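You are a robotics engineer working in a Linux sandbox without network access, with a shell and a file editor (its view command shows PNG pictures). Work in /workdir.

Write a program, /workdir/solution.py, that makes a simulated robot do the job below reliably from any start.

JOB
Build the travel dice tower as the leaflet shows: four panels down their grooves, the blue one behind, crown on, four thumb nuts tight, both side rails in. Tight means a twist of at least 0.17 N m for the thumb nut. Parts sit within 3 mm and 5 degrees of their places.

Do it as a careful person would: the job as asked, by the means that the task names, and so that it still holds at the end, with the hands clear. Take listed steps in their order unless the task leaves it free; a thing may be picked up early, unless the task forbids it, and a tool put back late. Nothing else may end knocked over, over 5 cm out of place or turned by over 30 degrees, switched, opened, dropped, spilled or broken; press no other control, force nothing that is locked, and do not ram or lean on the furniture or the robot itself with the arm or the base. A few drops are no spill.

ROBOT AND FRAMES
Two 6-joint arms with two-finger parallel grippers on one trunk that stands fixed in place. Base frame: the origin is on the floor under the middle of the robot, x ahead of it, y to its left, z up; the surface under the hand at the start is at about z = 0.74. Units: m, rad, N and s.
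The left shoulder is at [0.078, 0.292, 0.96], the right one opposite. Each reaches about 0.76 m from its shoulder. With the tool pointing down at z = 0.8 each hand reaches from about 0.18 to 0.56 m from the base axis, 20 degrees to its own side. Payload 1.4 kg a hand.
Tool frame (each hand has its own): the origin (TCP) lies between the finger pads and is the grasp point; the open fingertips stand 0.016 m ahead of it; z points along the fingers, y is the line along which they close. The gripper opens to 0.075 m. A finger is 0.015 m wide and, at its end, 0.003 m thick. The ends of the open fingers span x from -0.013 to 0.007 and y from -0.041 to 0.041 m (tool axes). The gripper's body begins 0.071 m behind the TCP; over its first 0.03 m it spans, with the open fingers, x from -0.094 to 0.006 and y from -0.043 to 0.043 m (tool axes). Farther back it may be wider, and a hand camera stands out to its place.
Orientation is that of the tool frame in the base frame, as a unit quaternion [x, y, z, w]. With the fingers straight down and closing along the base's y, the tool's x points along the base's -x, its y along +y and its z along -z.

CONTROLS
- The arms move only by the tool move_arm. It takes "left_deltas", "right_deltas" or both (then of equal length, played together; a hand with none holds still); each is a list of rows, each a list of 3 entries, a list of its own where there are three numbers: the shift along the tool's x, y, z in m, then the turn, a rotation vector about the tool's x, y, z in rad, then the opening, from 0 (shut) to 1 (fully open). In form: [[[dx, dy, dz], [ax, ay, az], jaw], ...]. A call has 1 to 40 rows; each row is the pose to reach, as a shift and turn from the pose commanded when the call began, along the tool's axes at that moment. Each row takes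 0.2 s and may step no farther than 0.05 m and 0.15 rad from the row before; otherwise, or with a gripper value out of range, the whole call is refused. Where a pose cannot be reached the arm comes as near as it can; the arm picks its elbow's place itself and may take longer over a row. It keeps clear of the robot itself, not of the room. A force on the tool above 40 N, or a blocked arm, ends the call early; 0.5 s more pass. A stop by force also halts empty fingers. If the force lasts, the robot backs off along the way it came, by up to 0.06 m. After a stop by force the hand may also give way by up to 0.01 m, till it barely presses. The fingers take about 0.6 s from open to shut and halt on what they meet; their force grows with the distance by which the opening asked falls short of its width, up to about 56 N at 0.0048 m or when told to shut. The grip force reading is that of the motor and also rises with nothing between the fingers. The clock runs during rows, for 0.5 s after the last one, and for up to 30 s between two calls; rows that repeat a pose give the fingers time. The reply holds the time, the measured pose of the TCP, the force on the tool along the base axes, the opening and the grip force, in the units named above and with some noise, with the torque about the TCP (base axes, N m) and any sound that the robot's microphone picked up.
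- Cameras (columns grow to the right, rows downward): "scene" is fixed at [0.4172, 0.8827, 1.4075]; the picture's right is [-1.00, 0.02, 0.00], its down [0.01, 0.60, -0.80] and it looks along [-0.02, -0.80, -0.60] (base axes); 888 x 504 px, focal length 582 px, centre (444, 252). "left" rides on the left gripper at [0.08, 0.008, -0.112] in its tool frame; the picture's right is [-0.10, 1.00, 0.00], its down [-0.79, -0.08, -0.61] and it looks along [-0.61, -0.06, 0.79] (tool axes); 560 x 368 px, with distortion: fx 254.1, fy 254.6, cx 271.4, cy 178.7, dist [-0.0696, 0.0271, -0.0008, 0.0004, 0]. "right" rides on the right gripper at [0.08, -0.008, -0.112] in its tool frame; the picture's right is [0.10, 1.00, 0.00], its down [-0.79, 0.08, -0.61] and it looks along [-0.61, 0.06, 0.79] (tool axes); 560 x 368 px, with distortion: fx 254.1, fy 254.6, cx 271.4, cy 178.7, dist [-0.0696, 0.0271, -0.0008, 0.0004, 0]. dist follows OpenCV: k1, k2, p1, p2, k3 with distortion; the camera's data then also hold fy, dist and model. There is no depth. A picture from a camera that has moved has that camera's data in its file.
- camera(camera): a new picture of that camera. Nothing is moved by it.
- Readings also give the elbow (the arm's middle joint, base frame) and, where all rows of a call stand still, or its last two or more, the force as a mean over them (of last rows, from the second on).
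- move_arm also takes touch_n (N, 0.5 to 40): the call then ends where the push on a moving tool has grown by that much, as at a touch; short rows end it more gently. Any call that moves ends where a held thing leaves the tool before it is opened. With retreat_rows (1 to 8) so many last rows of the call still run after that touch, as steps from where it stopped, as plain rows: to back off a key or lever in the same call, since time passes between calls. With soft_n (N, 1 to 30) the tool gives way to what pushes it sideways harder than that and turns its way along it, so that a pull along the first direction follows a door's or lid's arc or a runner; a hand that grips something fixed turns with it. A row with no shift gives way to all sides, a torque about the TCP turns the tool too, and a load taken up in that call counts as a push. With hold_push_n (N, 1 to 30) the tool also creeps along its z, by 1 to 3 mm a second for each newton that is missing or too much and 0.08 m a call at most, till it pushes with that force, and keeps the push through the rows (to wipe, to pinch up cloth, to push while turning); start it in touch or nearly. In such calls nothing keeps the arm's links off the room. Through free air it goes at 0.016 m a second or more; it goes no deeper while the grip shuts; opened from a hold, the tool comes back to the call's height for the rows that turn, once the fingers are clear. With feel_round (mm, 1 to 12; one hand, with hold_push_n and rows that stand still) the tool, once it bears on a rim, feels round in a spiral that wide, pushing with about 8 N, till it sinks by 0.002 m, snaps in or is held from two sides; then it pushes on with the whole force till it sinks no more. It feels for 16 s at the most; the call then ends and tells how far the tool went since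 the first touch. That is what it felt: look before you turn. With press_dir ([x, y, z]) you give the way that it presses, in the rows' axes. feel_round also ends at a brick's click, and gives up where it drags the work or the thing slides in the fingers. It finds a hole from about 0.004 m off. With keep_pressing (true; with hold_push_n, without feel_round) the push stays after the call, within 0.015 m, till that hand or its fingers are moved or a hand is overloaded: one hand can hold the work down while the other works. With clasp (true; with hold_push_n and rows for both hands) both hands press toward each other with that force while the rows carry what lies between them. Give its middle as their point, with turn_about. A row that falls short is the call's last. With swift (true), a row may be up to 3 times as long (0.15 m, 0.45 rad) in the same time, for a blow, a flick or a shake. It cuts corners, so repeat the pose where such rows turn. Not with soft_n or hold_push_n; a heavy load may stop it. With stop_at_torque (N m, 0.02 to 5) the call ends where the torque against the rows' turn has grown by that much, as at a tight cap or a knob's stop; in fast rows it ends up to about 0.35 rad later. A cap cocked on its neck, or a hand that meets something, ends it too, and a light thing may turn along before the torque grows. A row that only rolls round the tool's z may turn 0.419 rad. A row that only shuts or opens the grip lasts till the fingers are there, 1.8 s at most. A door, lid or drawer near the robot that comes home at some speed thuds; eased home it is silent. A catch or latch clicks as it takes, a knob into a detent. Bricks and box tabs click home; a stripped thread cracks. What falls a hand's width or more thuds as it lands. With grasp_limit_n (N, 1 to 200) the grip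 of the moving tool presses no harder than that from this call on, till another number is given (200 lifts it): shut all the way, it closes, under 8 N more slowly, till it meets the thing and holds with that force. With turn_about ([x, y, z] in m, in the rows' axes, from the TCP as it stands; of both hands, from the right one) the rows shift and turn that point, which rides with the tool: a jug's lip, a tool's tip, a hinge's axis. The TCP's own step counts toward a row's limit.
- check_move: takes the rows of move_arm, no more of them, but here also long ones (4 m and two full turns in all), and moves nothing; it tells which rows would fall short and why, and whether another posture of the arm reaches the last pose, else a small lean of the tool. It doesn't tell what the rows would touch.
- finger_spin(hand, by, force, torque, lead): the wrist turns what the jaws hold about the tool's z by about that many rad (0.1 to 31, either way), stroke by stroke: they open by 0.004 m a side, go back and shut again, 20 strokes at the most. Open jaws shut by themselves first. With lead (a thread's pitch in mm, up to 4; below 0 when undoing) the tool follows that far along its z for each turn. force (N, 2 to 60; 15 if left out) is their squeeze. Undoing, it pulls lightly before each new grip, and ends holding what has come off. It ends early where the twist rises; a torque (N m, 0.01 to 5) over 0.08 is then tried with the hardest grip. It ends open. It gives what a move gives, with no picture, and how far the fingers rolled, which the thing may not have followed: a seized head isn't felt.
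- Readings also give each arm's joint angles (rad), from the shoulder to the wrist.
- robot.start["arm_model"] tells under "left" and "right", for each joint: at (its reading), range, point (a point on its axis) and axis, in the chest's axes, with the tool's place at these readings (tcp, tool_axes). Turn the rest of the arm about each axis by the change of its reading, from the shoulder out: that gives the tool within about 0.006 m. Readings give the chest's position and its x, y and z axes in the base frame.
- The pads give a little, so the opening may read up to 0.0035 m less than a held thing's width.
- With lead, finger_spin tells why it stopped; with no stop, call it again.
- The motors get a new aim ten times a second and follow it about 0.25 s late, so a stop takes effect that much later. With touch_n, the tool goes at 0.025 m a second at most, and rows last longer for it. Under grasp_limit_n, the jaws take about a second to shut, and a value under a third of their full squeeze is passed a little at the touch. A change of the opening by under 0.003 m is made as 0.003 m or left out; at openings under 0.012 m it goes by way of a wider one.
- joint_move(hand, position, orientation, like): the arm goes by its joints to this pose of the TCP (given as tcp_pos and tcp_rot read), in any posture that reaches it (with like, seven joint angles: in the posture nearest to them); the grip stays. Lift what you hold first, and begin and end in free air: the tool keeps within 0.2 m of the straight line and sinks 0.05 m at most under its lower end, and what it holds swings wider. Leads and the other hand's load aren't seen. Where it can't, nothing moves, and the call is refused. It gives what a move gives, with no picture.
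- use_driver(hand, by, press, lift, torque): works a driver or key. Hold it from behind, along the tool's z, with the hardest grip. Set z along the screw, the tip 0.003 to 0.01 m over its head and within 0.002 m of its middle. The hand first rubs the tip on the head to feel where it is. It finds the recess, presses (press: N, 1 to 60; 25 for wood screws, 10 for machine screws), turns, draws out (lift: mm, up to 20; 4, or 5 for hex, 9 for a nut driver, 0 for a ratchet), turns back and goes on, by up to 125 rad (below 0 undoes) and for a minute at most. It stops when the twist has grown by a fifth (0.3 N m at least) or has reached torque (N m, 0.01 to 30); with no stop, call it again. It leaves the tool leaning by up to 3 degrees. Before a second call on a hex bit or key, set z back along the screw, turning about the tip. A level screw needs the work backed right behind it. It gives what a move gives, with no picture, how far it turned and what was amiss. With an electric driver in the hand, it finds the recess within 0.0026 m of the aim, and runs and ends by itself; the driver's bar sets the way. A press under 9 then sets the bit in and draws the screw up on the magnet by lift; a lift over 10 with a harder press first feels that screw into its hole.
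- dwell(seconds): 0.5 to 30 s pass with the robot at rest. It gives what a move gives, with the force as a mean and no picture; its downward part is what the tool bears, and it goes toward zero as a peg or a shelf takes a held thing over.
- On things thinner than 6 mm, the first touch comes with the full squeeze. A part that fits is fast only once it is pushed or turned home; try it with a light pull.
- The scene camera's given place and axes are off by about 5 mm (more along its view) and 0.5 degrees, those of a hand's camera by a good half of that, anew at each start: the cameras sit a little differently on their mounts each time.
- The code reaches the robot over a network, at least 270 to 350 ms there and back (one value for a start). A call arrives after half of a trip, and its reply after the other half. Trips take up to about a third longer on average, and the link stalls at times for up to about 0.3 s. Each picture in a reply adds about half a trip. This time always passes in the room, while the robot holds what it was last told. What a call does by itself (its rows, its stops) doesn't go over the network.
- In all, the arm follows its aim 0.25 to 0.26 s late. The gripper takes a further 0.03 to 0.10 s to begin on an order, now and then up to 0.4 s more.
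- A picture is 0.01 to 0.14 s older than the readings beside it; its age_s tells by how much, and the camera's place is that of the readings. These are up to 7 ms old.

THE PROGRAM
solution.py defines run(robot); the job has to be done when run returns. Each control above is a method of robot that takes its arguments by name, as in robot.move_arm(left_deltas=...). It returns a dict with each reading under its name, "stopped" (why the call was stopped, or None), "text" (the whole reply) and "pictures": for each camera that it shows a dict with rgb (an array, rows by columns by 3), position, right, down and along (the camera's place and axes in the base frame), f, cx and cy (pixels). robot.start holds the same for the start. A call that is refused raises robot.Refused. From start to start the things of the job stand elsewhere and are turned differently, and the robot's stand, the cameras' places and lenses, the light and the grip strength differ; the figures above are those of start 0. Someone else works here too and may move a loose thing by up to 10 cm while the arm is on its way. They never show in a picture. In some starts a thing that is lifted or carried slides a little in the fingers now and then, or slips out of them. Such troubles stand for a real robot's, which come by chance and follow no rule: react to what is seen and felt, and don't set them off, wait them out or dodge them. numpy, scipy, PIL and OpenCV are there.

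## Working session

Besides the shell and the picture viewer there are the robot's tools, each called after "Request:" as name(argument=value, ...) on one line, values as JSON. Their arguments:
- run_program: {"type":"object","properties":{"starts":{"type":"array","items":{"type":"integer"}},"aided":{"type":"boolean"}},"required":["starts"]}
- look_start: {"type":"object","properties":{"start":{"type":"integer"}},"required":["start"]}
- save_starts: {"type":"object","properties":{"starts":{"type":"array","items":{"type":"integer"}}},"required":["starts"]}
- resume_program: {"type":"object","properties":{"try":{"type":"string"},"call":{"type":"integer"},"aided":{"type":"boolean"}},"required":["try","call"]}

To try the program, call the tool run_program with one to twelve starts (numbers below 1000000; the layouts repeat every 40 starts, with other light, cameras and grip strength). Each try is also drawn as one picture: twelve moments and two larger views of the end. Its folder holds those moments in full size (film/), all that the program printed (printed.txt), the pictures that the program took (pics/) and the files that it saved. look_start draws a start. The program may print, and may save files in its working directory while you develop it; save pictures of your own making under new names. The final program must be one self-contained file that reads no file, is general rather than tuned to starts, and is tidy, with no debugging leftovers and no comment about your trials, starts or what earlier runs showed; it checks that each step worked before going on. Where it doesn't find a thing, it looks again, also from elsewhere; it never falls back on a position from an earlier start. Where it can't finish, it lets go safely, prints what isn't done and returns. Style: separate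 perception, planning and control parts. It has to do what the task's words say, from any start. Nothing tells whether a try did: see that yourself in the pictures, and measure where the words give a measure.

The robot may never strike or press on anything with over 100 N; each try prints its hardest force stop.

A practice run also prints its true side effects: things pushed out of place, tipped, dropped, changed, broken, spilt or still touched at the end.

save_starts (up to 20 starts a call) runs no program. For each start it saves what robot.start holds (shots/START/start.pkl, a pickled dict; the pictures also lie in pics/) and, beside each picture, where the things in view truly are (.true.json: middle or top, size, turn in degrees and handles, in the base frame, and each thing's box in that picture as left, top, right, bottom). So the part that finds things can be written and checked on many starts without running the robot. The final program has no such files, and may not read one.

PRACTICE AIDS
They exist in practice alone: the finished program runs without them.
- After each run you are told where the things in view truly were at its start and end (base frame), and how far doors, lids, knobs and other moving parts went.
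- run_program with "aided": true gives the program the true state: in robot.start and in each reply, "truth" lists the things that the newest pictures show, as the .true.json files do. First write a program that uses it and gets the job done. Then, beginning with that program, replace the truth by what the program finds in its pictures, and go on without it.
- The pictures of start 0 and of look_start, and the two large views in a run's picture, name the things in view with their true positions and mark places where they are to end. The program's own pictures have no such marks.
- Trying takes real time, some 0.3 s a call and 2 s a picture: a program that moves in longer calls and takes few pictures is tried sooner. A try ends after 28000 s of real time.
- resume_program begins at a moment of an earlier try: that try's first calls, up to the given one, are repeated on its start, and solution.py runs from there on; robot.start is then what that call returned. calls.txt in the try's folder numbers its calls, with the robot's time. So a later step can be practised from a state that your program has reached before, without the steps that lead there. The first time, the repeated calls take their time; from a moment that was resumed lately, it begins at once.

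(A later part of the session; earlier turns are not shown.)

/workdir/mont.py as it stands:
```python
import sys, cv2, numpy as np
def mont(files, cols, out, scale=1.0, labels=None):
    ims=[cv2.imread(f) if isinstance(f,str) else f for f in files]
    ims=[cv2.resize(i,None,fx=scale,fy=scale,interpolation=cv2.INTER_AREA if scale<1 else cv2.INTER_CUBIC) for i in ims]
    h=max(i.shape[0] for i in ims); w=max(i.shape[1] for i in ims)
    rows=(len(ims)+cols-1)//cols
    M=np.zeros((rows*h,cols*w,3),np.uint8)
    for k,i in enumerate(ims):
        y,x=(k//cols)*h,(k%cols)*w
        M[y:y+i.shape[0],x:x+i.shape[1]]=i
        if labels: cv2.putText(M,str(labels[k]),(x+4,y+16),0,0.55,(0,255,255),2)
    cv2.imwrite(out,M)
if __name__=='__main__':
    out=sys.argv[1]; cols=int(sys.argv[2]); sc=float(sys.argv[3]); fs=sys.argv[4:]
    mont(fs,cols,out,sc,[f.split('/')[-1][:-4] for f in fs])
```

View /workdir/v/m.png

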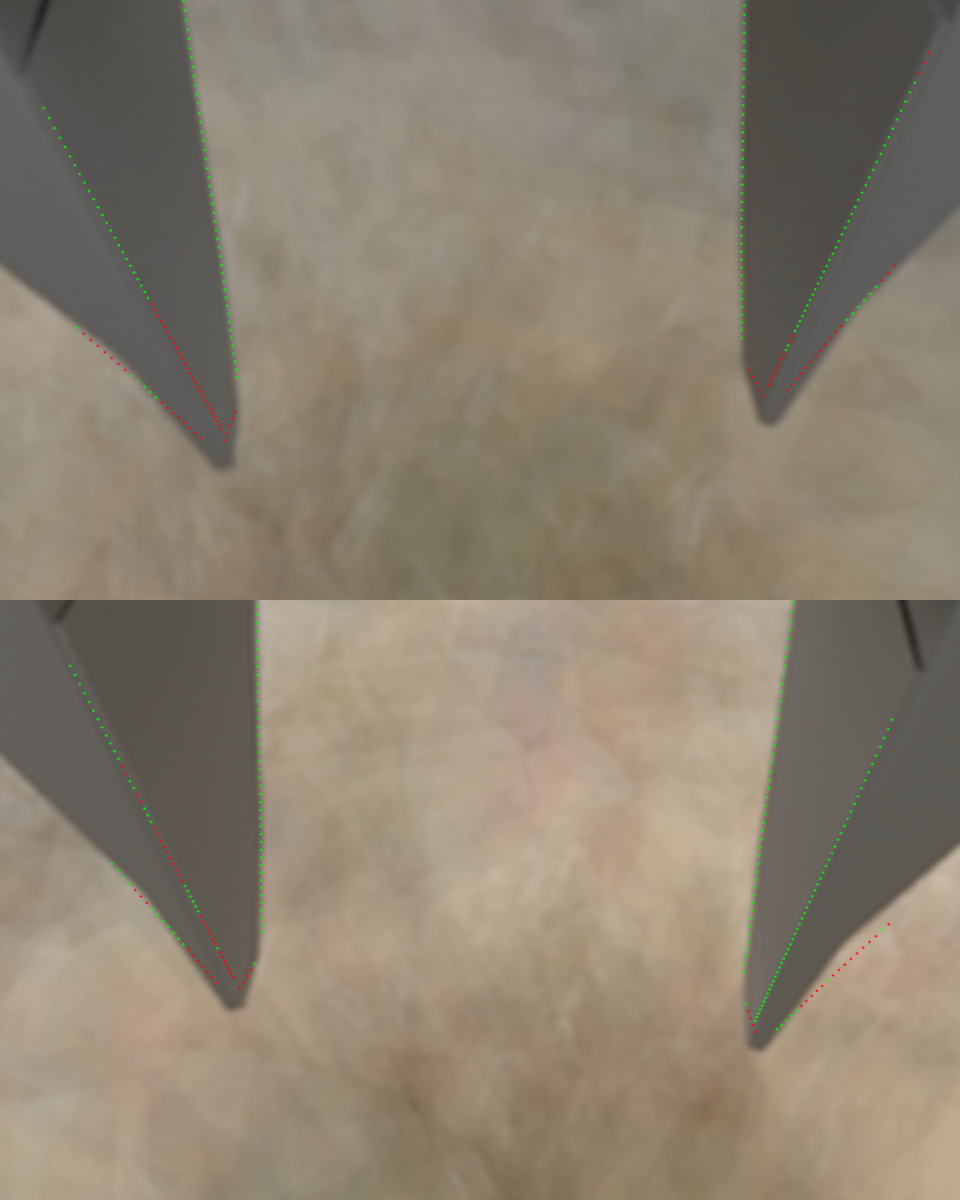

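```bash
cd /workdir; ls -la . dev runs; wc -l dev/*.py
```

```text
.:
total 52
drwxr-xr-x  8 agent agent 4096 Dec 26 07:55 .
drwxr-xr-x 22 root  root  4096 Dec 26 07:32 ..
drwxr-xr-x  2 agent agent 4096 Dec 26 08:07 dev
-rw-r--r--  1 agent agent  794 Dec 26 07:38 mont.py
drwxr-xr-x  2 agent agent 4096 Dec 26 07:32 pics
drwxr-xr-x  7 agent agent 4096 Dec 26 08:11 runs
-rw-r--r--  1 agent agent  757 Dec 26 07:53 sh.py
drwxr-xr-x 42 agent agent 4096 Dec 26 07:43 shots
-rw-r--r--  1 agent agent 6251 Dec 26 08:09 solution.py
drwxr-xr-x  3 agent agent 4096 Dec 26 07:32 start0
drwxr-xr-x  2 agent agent 4096 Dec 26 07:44 v

dev:
total 100
drwxr-xr-x 2 agent agent  4096 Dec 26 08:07 .
drwxr-xr-x 8 agent agent  4096 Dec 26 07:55 ..
-rw-r--r-- 1 agent agent  1418 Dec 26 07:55 C0.pkl
-rw-r--r-- 1 agent agent  2188 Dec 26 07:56 F1.pkl
-rw-r--r-- 1 agent agent  6379 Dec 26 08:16 cal.py
-rw-r--r-- 1 agent agent  2244 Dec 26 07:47 kin.py
-rw-r--r-- 1 agent agent   294 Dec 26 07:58 lg.py
-rw-r--r-- 1 agent agent  2106 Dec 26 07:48 mot.py
-rw-r--r-- 1 agent agent 37057 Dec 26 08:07 r6.pkl
-rw-r--r-- 1 agent agent  1506 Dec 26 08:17 t.py
-rw-r--r-- 1 agent agent  6473 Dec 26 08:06 vis.py
-rw-r--r-- 1 agent agent  5358 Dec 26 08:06 vis2.py
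-rw-r--r-- 1 agent agent  1607 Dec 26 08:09 x1.py

runs:
total 28
drwxr-xr-x 7 agent agent 4096 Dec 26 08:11 .
drwxr-xr-x 8 agent agent 4096 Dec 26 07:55 ..
drwxr-xr-x 3 agent agent 4096 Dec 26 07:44 003_start10
drwxr-xr-x 4 agent agent 4096 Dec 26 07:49 004_start11
drwxr-xr-x 4 agent agent 4096 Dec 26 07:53 005_start11
drwxr-xr-x 4 agent agent 4096 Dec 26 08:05 006_start18
drwxr-xr-x 4 agent agent 4096 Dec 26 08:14 007_start11
  111 dev/cal.py
   57 dev/kin.py
    6 dev/lg.py
   40 dev/mot.py
   30 dev/t.py
  116 dev/vis.py
   96 dev/vis2.py
   32 dev/x1.py
  488 total
```

```bash
cd /workdir/dev; cat kin.py mot.py lg.py x1.py
```

```text
import math
import numpy as np
import cv2
from scipy.spatial.transform import Rotation

def rot(v):
    return Rotation.from_rotvec(np.asarray(v, float)).as_matrix()
def rotvec(R):
    return Rotation.from_matrix(R).as_rotvec()
def rx(a): return rot([a, 0, 0])
def ry(a): return rot([0, a, 0])
def rz(a): return rot([0, 0, a])
def pose(R=None, p=(0, 0, 0)):
    T = np.eye(4)
    if R is not None: T[:3, :3] = R
    T[:3, 3] = p
    return T
def inv(T):
    return pose(T[:3, :3].T, -T[:3, :3].T @ T[:3, 3])
def wrap(a):
    return (a + np.pi) % (2 * np.pi) - np.pi
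DOWN = np.diag([-1.0, 1.0, -1.0])
SIDE = {'left': 1.0, 'right': -1.0}
LIM = np.array([[-2.58309, 3.01942], [-1.53589, 2.05949], [0.03491, 3.05433], [-1.53589, 1.53589], [0.03491, 3.10669], [-2.05949, 2.05949]])
def fk(hand, q, chest_z=0.96):
    s = SIDE[hand]
    T = pose(rz(-s * q[0]), [0.06, s * 0.3, chest_z])
    T = T @ pose(ry(q[1]), [0.02, 0, 0])
    T = T @ pose(ry(q[2] - np.pi / 2), [0, 0, 0.264])
    T = T @ pose(ry(q[3] - np.pi / 2), [0.245, 0, 0.06])
    T = T @ pose(rx(s * (q[4] - np.pi / 2)), [0, 0, -0.074])
    T = T @ pose(rz(s * q[5]))
    return T @ pose(DOWN, [-0.044, 0, -0.1663])
def ik(hand, T, chest_z=0.96):
    s = SIDE[hand]
    R = T[:3, :3]
    w = T[:3, 3] - 0.044 * R[:, 0] - 0.1663 * R[:, 2] - np.array([0.06, s * 0.3, chest_z])
    phi = math.atan2(w[1], w[0])
    M = rz(-phi) @ R @ DOWN
    pitch, b, c = Rotation.from_matrix(M).as_euler('YXZ')
    r = math.hypot(w[0], w[1]) - 0.02 + 0.074 * math.sin(pitch)
    h = w[2] + 0.074 * math.cos(pitch)
    l1, l2 = 0.264, math.hypot(0.245, 0.06)
    d = math.hypot(r, h)
    cb = (d * d - l1 * l1 - l2 * l2) / (2 * l1 * l2)
    bend = math.acos(np.clip(cb, -1, 1))
    q2 = math.atan2(r, h) - math.atan2(l2 * math.sin(bend), l1 + l2 * math.cos(bend))
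    q4 = bend + math.atan2(0.06, 0.245)
    q5 = pitch - q2 - q4 + np.pi
    q = np.array([-s * phi, q2, q4, q5, np.pi / 2 + s * b, s * c])
    return q, l1 + l2 - d
def margin(hand, T):
    q, slack = ik(hand, T)
    return slack, np.minimum(q - LIM[:, 0], LIM[:, 1] - q).min()
def down(p, yaw=0.0, pitch=0.0):
    """yaw about base z; pitch>0 leans the fingers away from the camera side."""
    return pose(rz(yaw) @ DOWN @ ry(-pitch), p)
def reading_pose(r, hand):
    return pose(Rotation.from_quat(r[hand + '_tcp_rot']).as_matrix(), r[hand + '_tcp_pos'])
class Rig:
    def __init__(s, robot):
        s.robot = robot; s.r = robot.start
        s.cmd = {h: reading_pose(s.r, h) for h in SIDE}
        s.jaw = {h: 1.0 for h in SIDE}
    def at(s, h): return reading_pose(s.r, h)
    def rows(s, h, Ts, jaws=None):
        out = []
        for i, T in enumerate(Ts):
            D = inv(s.cmd[h]) @ T
            out.append([D[:3, 3].tolist(), rotvec(D[:3, :3]).tolist(), float(s.jaw[h] if jaws is None else jaws[i])])
        return out
    def play(s, h, Ts, jaws=None, **kw):
        for k in range(0, len(Ts), 40):
            part = Ts[k:k + 40]
            s.r = s.robot.move_arm(**{h + '_deltas': s.rows(h, part, None if jaws is None else jaws[k:k + 40])}, **kw)
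            s.cmd[h] = part[-1]
            if jaws is not None: s.jaw[h] = jaws[k:k + 40][-1]
            if s.r['stopped']:
                s.cmd[h] = s.at(h)
                print('STOP', s.r['stopped']); break
        return s.r
    def line(s, h, T, step=0.03, turn=0.12, A=None):
        A = s.cmd[h] if A is None else A
        v = rotvec(A[:3, :3].T @ T[:3, :3]); d = T[:3, 3] - A[:3, 3]
        n = max(1, int(np.ceil(max(np.linalg.norm(d) / step, np.linalg.norm(v) / turn))))
        return [pose(A[:3, :3] @ rot(v * k / n), A[:3, 3] + d * k / n) for k in range(1, n + 1)]
    def jline(s, h, T, step=0.035, turn=0.12):
        qa, qb = ik(h, s.cmd[h])[0], ik(h, T)[0]
        for n in range(1, 200):
            Ts = [fk(h, qa + (qb - qa) * k / n) for k in range(n + 1)]
            if all(np.linalg.norm(a[:3, 3] - b[:3, 3]) < step and np.linalg.norm(rotvec(a[:3, :3].T @ b[:3, :3])) < turn for a, b in zip(Ts, Ts[1:])):
                return Ts[1:]
    def go(s, h, T, **kw): return s.play(h, s.line(h, T), **kw)
    def jgo(s, h, T, **kw): return s.play(h, s.jline(h, T), **kw)
    def err(s, h):
        D = inv(s.cmd[h]) @ s.at(h)
        return np.round((s.at(h) - s.cmd[h])[:3, 3] * 1000, 1), np.round(np.degrees(s.cmd[h][:3, :3] @ rotvec(D[:3, :3])), 2)
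import os, pickle, time
LOG=[]
def snap(g, cam, tag=''):
    r = g.robot.camera(camera=cam)
    LOG.append(dict(cam=cam, tag=tag, pic=r['pictures'][cam], r={k:v for k,v in g.r.items() if k!='pictures'}, truth=r.get('truth'), cmd=dict(g.cmd)))
def dump(): pickle.dump(LOG, open('log.pkl','wb'))
def run(robot):
    g = Rig(robot); h = 'left'
    t0 = time.time()
    g.jgo('right', down([0.25, -0.48, 1.0], 0, 0.2))
    T = down([0.40, 0.12, 0.99], -0.4, 0.4)
    g.jgo(h, T)
    def show(tag):
        print(tag, np.round((g.cmd[h] - T)[:3, 3] * 1000, 1), np.round((g.at(h) - T)[:3, 3] * 1000, 1), np.round(rotvec(g.at(h)[:3, :3] @ T[:3, :3].T) * 1000), g.r[h + '_force'], g.r['clock'])
    show('arr')
    for k in range(2):
        g.r = robot.dwell(seconds=1); show('dwell')
    for k in range(2):
        g.play(h, [T]); show('same')
    for ax in range(3):
        for d in list(np.arange(0.4, 4.1, 0.4)) + list(np.arange(3.6, -0.1, -0.4)):
            g.play(h, [pose(None, np.eye(3)[ax] * d / 1000) @ T]); show('ax%d' % ax)
    for k in range(6):
        A = pose(None, [0, 0, -0.008]) @ T
        g.play(h, g.line(h, A, step=0.001)); show('down')
        g.play(h, g.line(h, T, step=0.004)); show('up')
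    print(time.time() - t0)
    # press on the table
    g.jaw[h] = 0
    T = down([0.50, 0.09, 0.755], -0.3, 0.3)
    g.jgo(h, pose(None, [0, 0, 0.23]) @ T); g.go(h, pose(None, [0, 0, 0.02]) @ T); show('over')
    for d in list(range(12, -17, -2)) + list(range(-14, 12, 4)):
        g.play(h, [pose(None, [0, 0, d / 1000]) @ T] * 3); show('press')
    g.go(h, pose(None, [0, 0, 0.02]) @ T); show('over')
    g.play(h, g.line(h, pose(None, [0, 0, -0.02]) @ T, step=0.002), touch_n=3); show('touch'); print(g.r['text'])
    g.play(h, [g.cmd[h]] * 10, hold_push_n=3); show('hold'); print(g.r['text'][-300:])
    g.go(h, pose(None, [0, 0, 0.05]) @ T); show('over')
    print(time.time() - t0)
```

```bash
cd /workdir/dev; cat vis.py vis2.py
```

```text
class View:
    """One picture with its lens; T is the camera's pose."""
    def __init__(self, pic):
        self.rgb = np.asarray(pic['rgb'])
        self.h, self.w = self.rgb.shape[:2]
        self.f = np.array([pic['f'], pic.get('fy', pic['f'])], float)
        self.c = np.array([pic['cx'], pic['cy']], float) - 0.5
        self.dist = np.array(pic.get('dist', np.zeros(5)), float)
        u, _, vt = np.linalg.svd(np.column_stack([pic['right'], pic['down'], pic['along']]))
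        self.T = pose(u @ vt, pic['position'])
        self.tone = np.sqrt(self.rgb.astype(np.float32) / 255.0)
        self.tone *= 0.65 / np.median(self.tone[: self.h // 2])
        self.maps = {}
    def project(self, P):
        z = np.maximum(P[..., 2], 1e-3)
        x, y = P[..., 0] / z, P[..., 1] / z
        k1, k2, p1, p2, k3 = self.dist
        r2 = np.minimum(x * x + y * y, 4.0)
        g = 1 + r2 * (k1 + r2 * (k2 + r2 * k3))
        return np.stack([x * g + 2 * p1 * x * y + p2 * (r2 + 2 * x * x), y * g + p1 * (r2 + 2 * y * y) + 2 * p2 * x * y], -1) * self.f + self.c
    def rays(self, uv):
        K = np.array([[self.f[0], 0, self.c[0]], [0, self.f[1], self.c[1]], [0, 0, 1]])
        n = cv2.undistortPoints(np.asarray(uv, np.float64).reshape(-1, 1, 2), K, self.dist).reshape(-1, 2)
        return np.column_stack([n, np.ones(len(n))])
    def inside(self, uv, pad=3):
        return (uv[..., 0] > pad) & (uv[..., 0] < self.w - 1 - pad) & (uv[..., 1] > pad) & (uv[..., 1] < self.h - 1 - pad)
def apply(T, P):
    return P @ T[:3, :3].T + T[:3, 3]
def box(x, y, z, T=None):
    """A box as (pose of its middle, half sizes)."""
    lo, hi = np.array([min(x), min(y), min(z)]), np.array([max(x), max(y), max(z)])
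    B = pose(None, (lo + hi) / 2)
    return (B if T is None else T @ B), (hi - lo) / 2
class Shape:
    def __init__(self, boxes, step=0.003, lines=(), rings=(), rods=(), hidden=(), clear=False, keep=None):
        self.boxes = list(boxes) + list(hidden); self.clear = clear
        self.Rb = np.array([b[0][:3, :3] for b in self.boxes]).reshape(-1, 3, 3)
        self.pb = np.array([b[0][:3, 3] for b in self.boxes]).reshape(-1, 3)
        self.hb = np.array([b[1] for b in self.boxes]).reshape(-1, 3)
        self.rods = rods; self.step = step; self.patches = []
        P, D, U, V = [], [], [], []
        self.counts = []
        def count(length):
            n = keep.counts[len(self.counts)] if keep else max(2, int(length / step))
            self.counts.append(n); return n
        for T, h in boxes:
            for a in range(3):
                b, c = (a + 1) % 3, (a + 2) % 3
                n = count(2 * h[a])
                t = ((np.arange(n) + 0.5) / n * 2 - 1) * h[a]
                for sb in (-1, 1):
                    for sc in (-1, 1):
                        L = np.zeros((n, 3)); L[:, a] = t; L[:, b] = sb * h[b]; L[:, c] = sc * h[c]
                        P.append(apply(T, L))
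                        for out, v in ((D, T[:3, a]), (U, sb * T[:3, b]), (V, sc * T[:3, c])):
                            out.append(np.tile(v, (n, 1)))
        if P:
            P, D, U, V = (np.vstack(a) for a in (P, D, U, V))
            if keep: self.real = keep.real
            else:
                e = 2e-4
                q = [self.contains(P + e * (a * U + b * V)) for a, b in ((1, -1), (-1, 1), (1, 1))]
                self.real = ~(q[0] | q[1] | q[2]) | ((q[0] ^ q[1]) & q[2])
            P, D = [P[self.real]], [D[self.real]]
        for a, b in lines:
            a, b = np.array(a, float), np.array(b, float)
            n = count(np.linalg.norm(b - a))
            P.append(a + np.outer((np.arange(n) + 0.5) / n, b - a)); D.append(np.tile((b - a) / np.linalg.norm(b - a), (n, 1)))
        for c, r, n in rings:
            t = np.arange(n) * 2 * np.pi / n
            P.append(np.array(c) + r * np.column_stack([np.cos(t), np.sin(t), 0 * t])); D.append(np.column_stack([-np.sin(t), np.cos(t), 0 * t]))
        self.P, self.D = np.vstack(P), np.vstack(D)
    def local(self, P):
        return np.einsum('nbi,bij->nbj', P[:, None, :] - self.pb, self.Rb)
    def contains(self, P):
        return (np.abs(self.local(P)) < self.hb).all(2).any(1)
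    def blocks(self, eye, P, slack=4e-4):
        """Which of the points are hidden from the eye (all in the shape's axes)."""
        if not len(self.boxes): return np.zeros(len(P), bool)
        o = self.local(eye[None])
        d = self.local(P) - o
        d[np.abs(d) < 1e-9] = 1e-9
        h = self.hb - 5e-5
        a, b = (-h - o) / d, (h - o) / d
        t0, t1 = np.minimum(a, b).max(2), np.maximum(a, b).min(2)
        end = 1 - slack / np.linalg.norm(P - eye, axis=1)[:, None]
        return ((t0 < t1) & (t0 < end) & (t1 > 0)).any(1)
    def edges(self, eye):
        P, D = [self.P], [self.D]
        for (x, y), r, z0, z1, n in self.rods:
            v = eye[:2] - (x, y); dist = np.linalg.norm(v); a0 = math.atan2(v[1], v[0]); da = math.acos(min(r / dist, 1))
            for a in (a0 - da, a0 + da):
                P.append(np.column_stack([np.full(n, x + r * math.cos(a)), np.full(n, y + r * math.sin(a)), np.linspace(z0, z1, n)]))
                D.append(np.tile([0, 0, 1.0], (n, 1)))
        return np.vstack(P), np.vstack(D)
def profiles(view, uv, tan, reach):
    """Strength of the colour step across each edge point, at half-pixel steps."""
    nrm = np.column_stack([-tan[:, 1], tan[:, 0]])
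    s = np.arange(-2 * reach - 2, 2 * reach + 3) * 0.5
    acc = 0
    for t in (-1.2, 0, 1.2):
        X = (uv[:, None, :] + s[None, :, None] * nrm[:, None, :] + t * tan[:, None, :]).astype(np.float32)
        acc = acc + cv2.remap(view.tone, X[..., 0], X[..., 1], cv2.INTER_CUBIC, borderMode=cv2.BORDER_REPLICATE)
    g = (acc[:, 2:] - acc[:, :-2]) / 3
    grey = g.mean(2, keepdims=True)
    return np.sqrt(3 * grey[..., 0] ** 2 + 4 * ((g - grey) ** 2).sum(2)), s[1:-1], nrm
def match(view, uv, tan, reach, floor=0.02):
    """Offset of the best edge along the normal, its weight and the normal."""
    m, s, nrm = profiles(view, uv, tan, reach)
    c = m[:, 1:-1]
    peak = (c >= m[:, :-2]) & (c > m[:, 2:]) & (c > floor)
    score = np.where(peak, np.sqrt(c) * np.exp(-0.5 * (s[1:-1] / (0.6 * reach)) ** 2), 0)
    k = score.argmax(1); i = np.arange(len(uv))
    a, b, d = m[i, k], m[i, k + 1], m[i, k + 2]
    off = s[k + 1] + 0.25 * np.clip((a - d) / np.minimum(a - 2 * b + d, -1e-6), -1, 1)
    return off, np.where(score[i, k] > 0, np.minimum(b / 0.1, 1.0), 0), nrm
def twist(x): return pose(rot(x[3:6]), x[:3])
def untwist(T): return np.r_[T[:3, 3], rotvec(T[:3, :3])]
def ramp(x, lo, hi): return np.clip((x - lo) / (hi - lo), 0, 1)
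def colour_map(view, name):
    if name not in view.maps:
        L = np.log(cv2.GaussianBlur(view.rgb.astype(np.float32), (0, 0), 0.7) + 6.0)
        r, g, b = L[..., 0], L[..., 1], L[..., 2]
        view.maps[name] = {
            'green': lambda: ramp(g - r, 0.25, 0.45) * ramp(g - b, -0.02, 0.1),
            'blue': lambda: ramp(b - r, 0.4, 0.7) * ramp(b - g, 0.15, 0.35),
            'red': lambda: ramp(r - g, 0.75, 1.05) * ramp(b - g, -0.25, -0.1),
            'yellow': lambda: ramp(g - b, 0.75, 1.05) * ramp(g - r, -0.5, -0.35),
            'wood': lambda: ramp(r - b, 0.25, 0.5) * ramp(r - g, 0.1, 0.22),
        }[name]().astype(np.float32)
    return view.maps[name]
def edge_maps(view, blur):
    key = ('edges', blur)
    if key not in view.maps:
        if 'edges' not in view.maps:
            t = cv2.GaussianBlur(view.tone, (0, 0), 0.8)
            grey = t.mean(2, keepdims=True)
            t = np.concatenate([grey * 3 ** 0.5, 2 * (t - grey)], 2)
            gx, gy = cv2.Sobel(t, -1, 1, 0, scale=0.125), cv2.Sobel(t, -1, 0, 1, scale=0.125)
            a, b = (gx * gx - gy * gy).sum(2), 2 * (gx * gy).sum(2)
            m = np.sqrt(np.hypot(a, b)); ang = np.arctan2(b, a)
            m = m * m / (m * m + 0.045 ** 2)
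            view.maps['edges'] = [(m * np.exp(3 * (np.cos(ang - k * np.pi / 6) - 1))).astype(np.float32) for k in range(12)]
        view.maps[key] = np.stack([cv2.GaussianBlur(e, (0, 0), blur) - cv2.GaussianBlur(e, (0, 0), 2 * blur + 3) for e in view.maps['edges']]) * (1.5 + blur)
    return view.maps[key]
def lookup(view, image, uv, layer=None):
    u = np.clip(np.rint(uv[..., 0]).astype(int), 0, view.w - 1); v = np.clip(np.rint(uv[..., 1]).astype(int), 0, view.h - 1)
    return (image[v, u] if layer is None else image[layer, v, u]) * view.inside(uv, 0)
def seen(view, shape, C, others, P):
    Pc = apply(C, P)
    ok = view.inside(view.project(Pc)) & (Pc[:, 2] > 0.02)
    if not shape.clear: ok[ok] = ~shape.blocks(inv(C)[:3, 3], P[ok])
    for s, Co in others:
        Ci = inv(Co); ok[ok] = ~s.blocks(Ci[:3, 3], apply(Ci, Pc[ok]))
    return ok
def outline(view, shape, C, others):
    P, D = shape.edges(inv(C)[:3, 3])
    ok = seen(view, shape, C, others, P)
    P, D = P[ok], D[ok]
    uv = view.project(apply(C, P))
    tan = view.project(apply(C, P + 1e-3 * D)) - uv
    n = np.linalg.norm(tan, axis=1)
    w = np.minimum(1, n * shape.step * 1000 / 2.5) 
    ok = w > 0.12
    return P[ok], uv[ok], tan[ok] / n[ok, None], w[ok]
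def search(view, shape, C, spread, others, blurs, rng, pivot=np.zeros(3), count=300):
    """Cross-entropy search round the pose C (shape in camera)."""
    mean, cov = np.zeros(6), np.diag(np.square(spread))
    A = pose(None, pivot); best = -1
    for blur in blurs:
        Cm = C @ A @ twist(mean) @ inv(A)
        P, _, tan, w = outline(view, shape, Cm, others)
        if len(P) < 20: return Cm, -1
        pick = rng.choice(len(P), 250, p=w / w.sum())
        layer = np.rint(np.arctan2(tan[pick, 0], -tan[pick, 1]) * 12 / np.pi).astype(int) % 12
        X = mean + rng.standard_normal((count, 6)) @ np.linalg.cholesky(cov).T
        R = C[:3, :3] @ Rotation.from_rotvec(X[:, 3:]).as_matrix()
        t = apply(C, X[:, :3] + pivot)
        place = lambda Q: view.project((Q - pivot) @ R.transpose(0, 2, 1) + t[:, None])
        score = lookup(view, edge_maps(view, blur), place(P[pick]), layer).mean(1)
        for name, Q, gain in shape.patches:
            Q = Q[seen(view, shape, Cm, others, Q)]
            if len(Q): score = score + gain * lookup(view, colour_map(view, name), place(Q)).mean(1)
        score = score - 0.002 * ((X / spread) ** 2).sum(1)
        top = np.argsort(-score)[:count // 10]
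        d = X[top] - mean
        cov = 0.7 * d.T @ d / len(top) + 0.15 * cov
        mean, best = X[top[:len(top) // 2]].mean(0), score[top].mean()
    return C @ A @ twist(mean) @ inv(A), best
def edge_terms(view, shape, C, others, reach):
    """Offsets to the picture's edges and their derivatives by a twist of the shape."""
    P, uv, tan, w0 = outline(view, shape, C, others)
    if len(P) < 4: return np.zeros((0, 6)), np.zeros(0), np.zeros(0), np.zeros(0)
    off, w, nrm = match(view, uv, tan, reach)
    Pc = apply(C, P)
    G = np.column_stack([((view.project(Pc + 1e-5 * C[:3, k]) - uv) * nrm).sum(1) for k in range(3)]) / 1e-5
    return np.hstack([G, np.cross(P, G)]), off, w * w0, w0
def refine(view, shape, C, others, prior=None, reaches=(4, 3, 2, 2)):
    C0 = C
    prior = np.diag([1e3] * 3 + [10] * 3) if prior is None else prior
    for reach in reaches:
        J, off, w, w0 = edge_terms(view, shape, C, others, reach)
        x = np.zeros(6); x0 = untwist(inv(C) @ C0)
        for _ in range(6):
            r = off - J @ x; W = w / (1 + (r / (0.2 * reach + 0.1)) ** 2) ** 2
            H = J.T @ (J * W[:, None])
            x = np.linalg.solve(H + prior, J.T @ (W * off) + prior @ x0)
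        C = C @ twist(x)
    return C, H, (w0 * (w > 0) * (np.abs(r) < 0.6)).sum() / max(w0.sum(), 1e-9), w0.sum()
def grid(x, y, z, n=5):
    g = np.meshgrid(*[np.linspace(*a, n) if np.size(a) > 1 else [a] for a in (x, y, z)])
    return np.column_stack([a.ravel() for a in g])
```

```bash
cd /workdir/dev; cat cal.py t.py; cat ../sh.py
```

```text
exec(open('/workdir/dev/kin.py').read()); exec(open('/workdir/dev/vis.py').read()); exec(open('/workdir/dev/vis2.py').read())
import pickle, glob, sys
sys.path.insert(0,'/workdir')
from mont import mont
np.set_printoptions(precision=4,suppress=True,linewidth=170)
def load(run): return pickle.load(open(glob.glob(f'/workdir/runs/{run:03d}_*')[0]+'/log.pkl','rb'))
def twist(x): return pose(rot(x[3:6]), x[:3])
def draw(view, items, sc=3, crop=None, gamma=0.6):
    im=(255*(view.rgb[:,:,::-1]/255.)**gamma).astype(np.uint8)
    im=cv2.resize(im,None,fx=sc,fy=sc,interpolation=cv2.INTER_CUBIC)
    for uv,col in items:
        for u,v in (uv+0.5)*sc-0.5:
            if abs(u)<9999 and abs(v)<9999: cv2.circle(im,(int(round(u*16)),int(round(v*16))),14,col,-1,cv2.LINE_AA,4)
    if crop: im=im[crop[1]*sc:crop[3]*sc,crop[0]*sc:crop[2]*sc]
    return np.ascontiguousarray(im[::-1,::-1])
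from scipy.optimize import least_squares
def gripper_boxes(opening):
    out=[box((-0.094,0.012),(-0.065,0.065),(-0.11,-0.062))]
    for s in (-1,1):
        y=s*opening/2
        for z0,z1,x0,t in ((-0.005,0.02,-0.018,0.008),(-0.025,-0.005,-0.03,0.014),(-0.045,-0.025,-0.055,0.022),(-0.065,-0.045,-0.095,0.03)):
            out.append(box((x0,0.01),(y-s*0.003,y+s*t),(z0,z1)))
    return out
def tool_in_cam(e):
    return inv(View(e['pic']).T)@pose(Rotation.from_quat(e['r'][e['cam']+'_tcp_rot']).as_matrix(), e['r'][e['cam']+'_tcp_pos'])
def hand_shape(opening):
    return Shape([],hidden=gripper_boxes(opening),lines=[((0,0,0),(0,0,0.001))])
def visible(view, shape, C, others=()):
    eye=inv(C)[:3,3]
    P,D=shape.edges(eye)
    Pc=apply(C,P); uv=view.project(Pc)
    ok=view.inside(uv)&(Pc[:,2]>0.02)
    if not shape.clear: ok[ok]=~shape.blocks(eye,P[ok])
    for s,Co in others:
        Ci=inv(Co); ok[ok]=~s.blocks(Ci[:3,3],apply(Ci,Pc[ok]))
    tan=view.project(apply(C,P+1e-3*D))-uv; n=np.linalg.norm(tan,axis=1)
    ok&=n>0.15
    return np.flatnonzero(ok),uv[ok],tan[ok]/n[ok,None]
def bundle(make,p,free,views,Cs,occ,reaches,verbose=True):
    p=dict(p); Cs=list(Cs)
    for reach,fixed in reaches:
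        fr=[] if fixed else free
        S=make(p,None); 
        Sd=[make({**p,k:p[k]+1e-5},S) for k in fr]
        n=len(fr); N=n+6*len(views); data=[]
        for j,(v,C) in enumerate(zip(views,Cs)):
            i,uv,tan=visible(v,S,C,occ[j]); off,w,nrm=match(v,uv,tan,reach)
            eye=inv(C)[:3,3]; P=S.edges(eye)[0][i]
            J=np.zeros((len(i),N))
            for k,s in enumerate(Sd): J[:,k]=((v.project(apply(C,s.edges(eye)[0][i]))-uv)*nrm).sum(1)/1e-5
            for k in range(6): J[:,n+6*j+k]=((v.project(apply(C@twist(np.eye(6)[k]*1e-5),P))-uv)*nrm).sum(1)/1e-5
            data.append((J,off,w))
        J,off,w=(np.concatenate(a) for a in zip(*data))
        x=np.zeros(N)
        for it in range(8):
            r=off-J@x; W=w/(1+(r/(0.15*reach+0.1))**2)**2
            H=J.T@(J*W[:,None])+np.diag(np.r_[np.full(n,1e6),np.tile([1e3]*3+[10]*3,len(views))])
            x=np.linalg.solve(H,J.T@(W*off))
        for k,name in enumerate(fr): p[name]+=x[k]
        Cs=[C@twist(x[n+6*j:n+6*j+6]) for j,C in enumerate(Cs)]
    sd=np.sqrt(np.diag(np.linalg.inv(H)))*0.3
    if verbose: print('rms',np.sqrt((W*r*r).sum()/W.sum()).round(3),'inl',((abs(r)<0.7)&(w>0)).mean().round(2),' '.join('%s=%.2f(%.2f)'%(k,p[k]*1000,sd[i]*1000) for i,k in enumerate(fr)))
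    return p,Cs
def overlay(v,S,C,occ=(),reach=2):
    i,uv,tan=visible(v,S,C,occ); off,w,nrm=match(v,uv,tan,reach); g=(abs(off)<0.7)&(w>0)
    return [(uv[g],(0,255,0)),(uv[~g],(0,0,255))]
def make_frame(p,keep):
    globals().update({'_'+k:v for k,v in p.items()})
    B=[box((-_bx,_bx),(-_by,_by),(0,_hb-_sd))]
    top=(_hb-_sd,_hb)
    B+=[box((-_bx,_s0),(-_by,_by),top),box((_s1,_bx),(-_by,_by),top),box((_s0,_s1),(-_t0,_t0),top)]
    B+=[box((_s0,_s1),(s*_t1,s*_by),top) for s in(-1,1)]
    B.append(box((_e0,_e1),(-_ey,_ey),(_hb,_eh)))
    rods=[];rings=[]
    for sx in(-1,1):
        for sy in(-1,1):
            X=lambda a,b:(_xc+sx*(_a+a),_xc+sx*(_a+b)); Y=lambda a,b:(sy*(_a+a),sy*(_a+b)); Z=(_hb,_ht)
            B+=[box(X(-_gb,_wo),Y(-_gb,_wo),Z),box(X(-_wi,-_gb),Y(_go,_wo),Z),box(X(_go,_wo),Y(-_wi,-_gb),Z),box(X(-_wi,-_gi),Y(-_wi,-_gi),Z)]
            if sx>0: B.append(box(X(-_gi,_go),Y(-_wi,-_gb),(_hb,_hy)))
            rods.append(((_xc+sx*_a,sy*_a),_rs,_ht+0.002,0.171,6)); rings.append(((_xc+sx*_a,sy*_a,_hs),_rt,10))
    ang=math.atan2(_rz1-_rz0,_r0-_r1); ln=math.hypot(_rz1-_rz0,_r0-_r1)
    B.append(box((-ln,0),(-_ry,_ry),(-0.004,0),pose(ry(ang),(_r0,0,_rz0))))
    z=_hf
    lines=[((_f0,-_fy,z),(_f0,_fy,z)),((_f0,-_fy,z),(_e0,-_fy,z)),((_f0,_fy,z),(_e0,_fy,z))]
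    return Shape(B,0.003,lines,rings,rods,keep=keep)
def panel_boxes(T,H,rz_=None,p=None):
    B=[box((-p['pw'],p['pw']),(-p['pt'],p['pt']),(0,H),T)]
    if rz_ is not None:
        ang=math.atan2(p['rd'],p['rl']); ln=math.hypot(p['rd'],p['rl'])
        B.append(box((-p['rw'],p['rw']),(-ln,0.001),(-p['rt'],0),T@pose(rx(ang),(0,-p['pt'],rz_))))
    return B
def make_stand(p,keep):
    B=[box((-.115,.115),(-p['sw'],p['sw']),(0,p['sh']))]; lines=[]
    for n,x,y,H,r in (('y',-1,p['y0'],.102,p['zy']),('c',1,p['y0'],.134,None),('b',-1,p['y1'],.134,None),('r',1,p['y1'],.134,p['zr'])):
        if n!='c': B+=panel_boxes(pose(rx(p['t'+n]*10),(x*p['sx'],y+p['d'+n],.008)),H,r,p)
        else:
            c=[(x*p['sx']+a*p['ql'],y+b*p['qw'],p['sh']) for a,b in((1,1),(1,-1),(-1,-1),(-1,1))]
            lines+=[(c[i],c[i-1]) for i in range(4)]
    return Shape(B,0.003,lines,keep=keep)
def make_tray(p,keep):
    a,b,w,h,f=p['ta'],p['tb'],p['tw'],p['th'],p['tf']
    B=[box((-a,a),(-b,b),(0,f))]+[box((s*a,s*(a-w)),(-b,b),(f,h)) for s in(-1,1)]+[box((w-a,a-w),(s*b,s*(b-w)),(f,h)) for s in(-1,1)]
    T=pose(None,(p['cx'],p['cy'],0.006)); o,i=.059,p['ci']; Z=(0,p['ch'])
    B+=[box((s*o,s*i),(-o,o),Z,T) for s in(-1,1)]+[box((-i,i),(s*o,s*i),Z,T) for s in(-1,1)]
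    rings=[((p['cx']+s*p['ca'],p['cy']+t*p['ca'],0.006+p['ch']),p['cr'],12) for s in(-1,1) for t in(-1,1)]
    rods=[]
    for x in (p['nx0'],p['nx1']):
        for y in (p['ny0'],p['ny1']):
            rings+=[((x,y,.006+p['nh']),p['nr'],24),((x,y,.006+p['nh']),p['ni'],12)]
    for s in(-1,1): B.append(box((s*p['lx']-p['ll'],s*p['lx']+p['ll']),(p['ly']-p['lw'],p['ly']+p['lw']),(.006,.006+p['lh'])))
    return Shape(B,0.003,(),rings,keep=keep)
exec(open('/workdir/dev/cal.py').read())
L=load(6)
def make_fing(p,keep):
    lines=[]
    for s in(-1,1):
        y=.0375
        back=[(p['b0'],y,.0135),(p['b1'],y,0),(p['b2'],y,-.02),(p['b3'],y,-.036)]
        outer=[(.002,y+p['o0'],.013),(.001,y+p['o1'],0),(0,y+p['o2'],-.012)]
        front=[(p['f0'],y,.008),(p['f1'],y,-.055)]
        tip=[(-.005,y+.0005,p['t']),(.001,y+.002,p['t'])]
        for c in (back,outer,front,tip):
            c=np.array(c)*[1,s,1]; lines+=list(zip(c,c[1:]))
    return Shape([],0.0012,lines,keep=keep,clear=True)
p=dict(b0=-.008,b1=-.018,b2=-.031,b3=-.042,o0=.004,o1=.009,o2=.014,f0=.004,f1=.012,t=.016)
V=[];C0=[]
for h,rg in(('left',range(22)),('right',range(46,68))):
    pic=dict(L[rg[0]]['pic']); pic['rgb']=np.mean([L[i]['pic']['rgb'] for i in rg],0).astype(np.uint8); V.append(View(pic)); C0.append(tool_in_cam(L[rg[0]]))
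pri=np.diag([1/.002**2]*3+[1/.004**2]*3)*0.3
def fitm(v,S,C):
    # prior is about the camera: express in tool twist
    Ci=inv(C); A=np.block([[C[:3,:3],np.cross(C[:3,3],C[:3,:3].T).T],[np.zeros((3,3)),C[:3,:3]]])
    best=None
    for k in range(3):
        C1,_=search(v,S,C,np.array([.002,.002,.002,.002,.002,.002]),[],[4,3,3,2,2,1.5],rng)
        r=refine(v,S,C1,[],A.T@pri@A,(3,2,2))
        if best is None or r[2]>best[2]: best=r
    return best
rng=np.random.default_rng(0)
S=make_fing(p,None); Cs=[fitm(v,S,C)[0] for v,C in zip(V,C0)]
mont([draw(v,overlay(v,S,C),5,(160,110,400,260)) for v,C in zip(V,Cs)],1,'/workdir/v/m.png',0.8)
import sys,pickle,cv2,numpy as np
from mont import mont
# usage: sh.py run cols scale idx... [crop=x0,y0,x1,y1] [flip] [gamma]
run=sys.argv[1]; cols=int(sys.argv[2]); sc=float(sys.argv[3])
import glob
run=glob.glob(f'runs/{int(run):03d}_*')[0]
L=pickle.load(open(run+'/log.pkl','rb'))
idx=[int(a) for a in sys.argv[4:] if a.lstrip('-').isdigit()]
crop=[list(map(int,a[5:].split(','))) for a in sys.argv if a.startswith('crop=')]
ims=[]
for i in idx:
    im=L[i]['pic']['rgb'][:,:,::-1]
    if crop: x0,y0,x1,y1=crop[0]; im=im[y0:y1,x0:x1]
    if 'flip' in sys.argv: im=im[::-1,::-1]
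    if 'gamma' in sys.argv: im=(255*(im/255.)**0.6).astype(np.uint8)
    ims.append(np.ascontiguousarray(im))
mont(ims,cols,'v/m.png',sc,[f"{i} {L[i]['tag']}" for i in idx])
```

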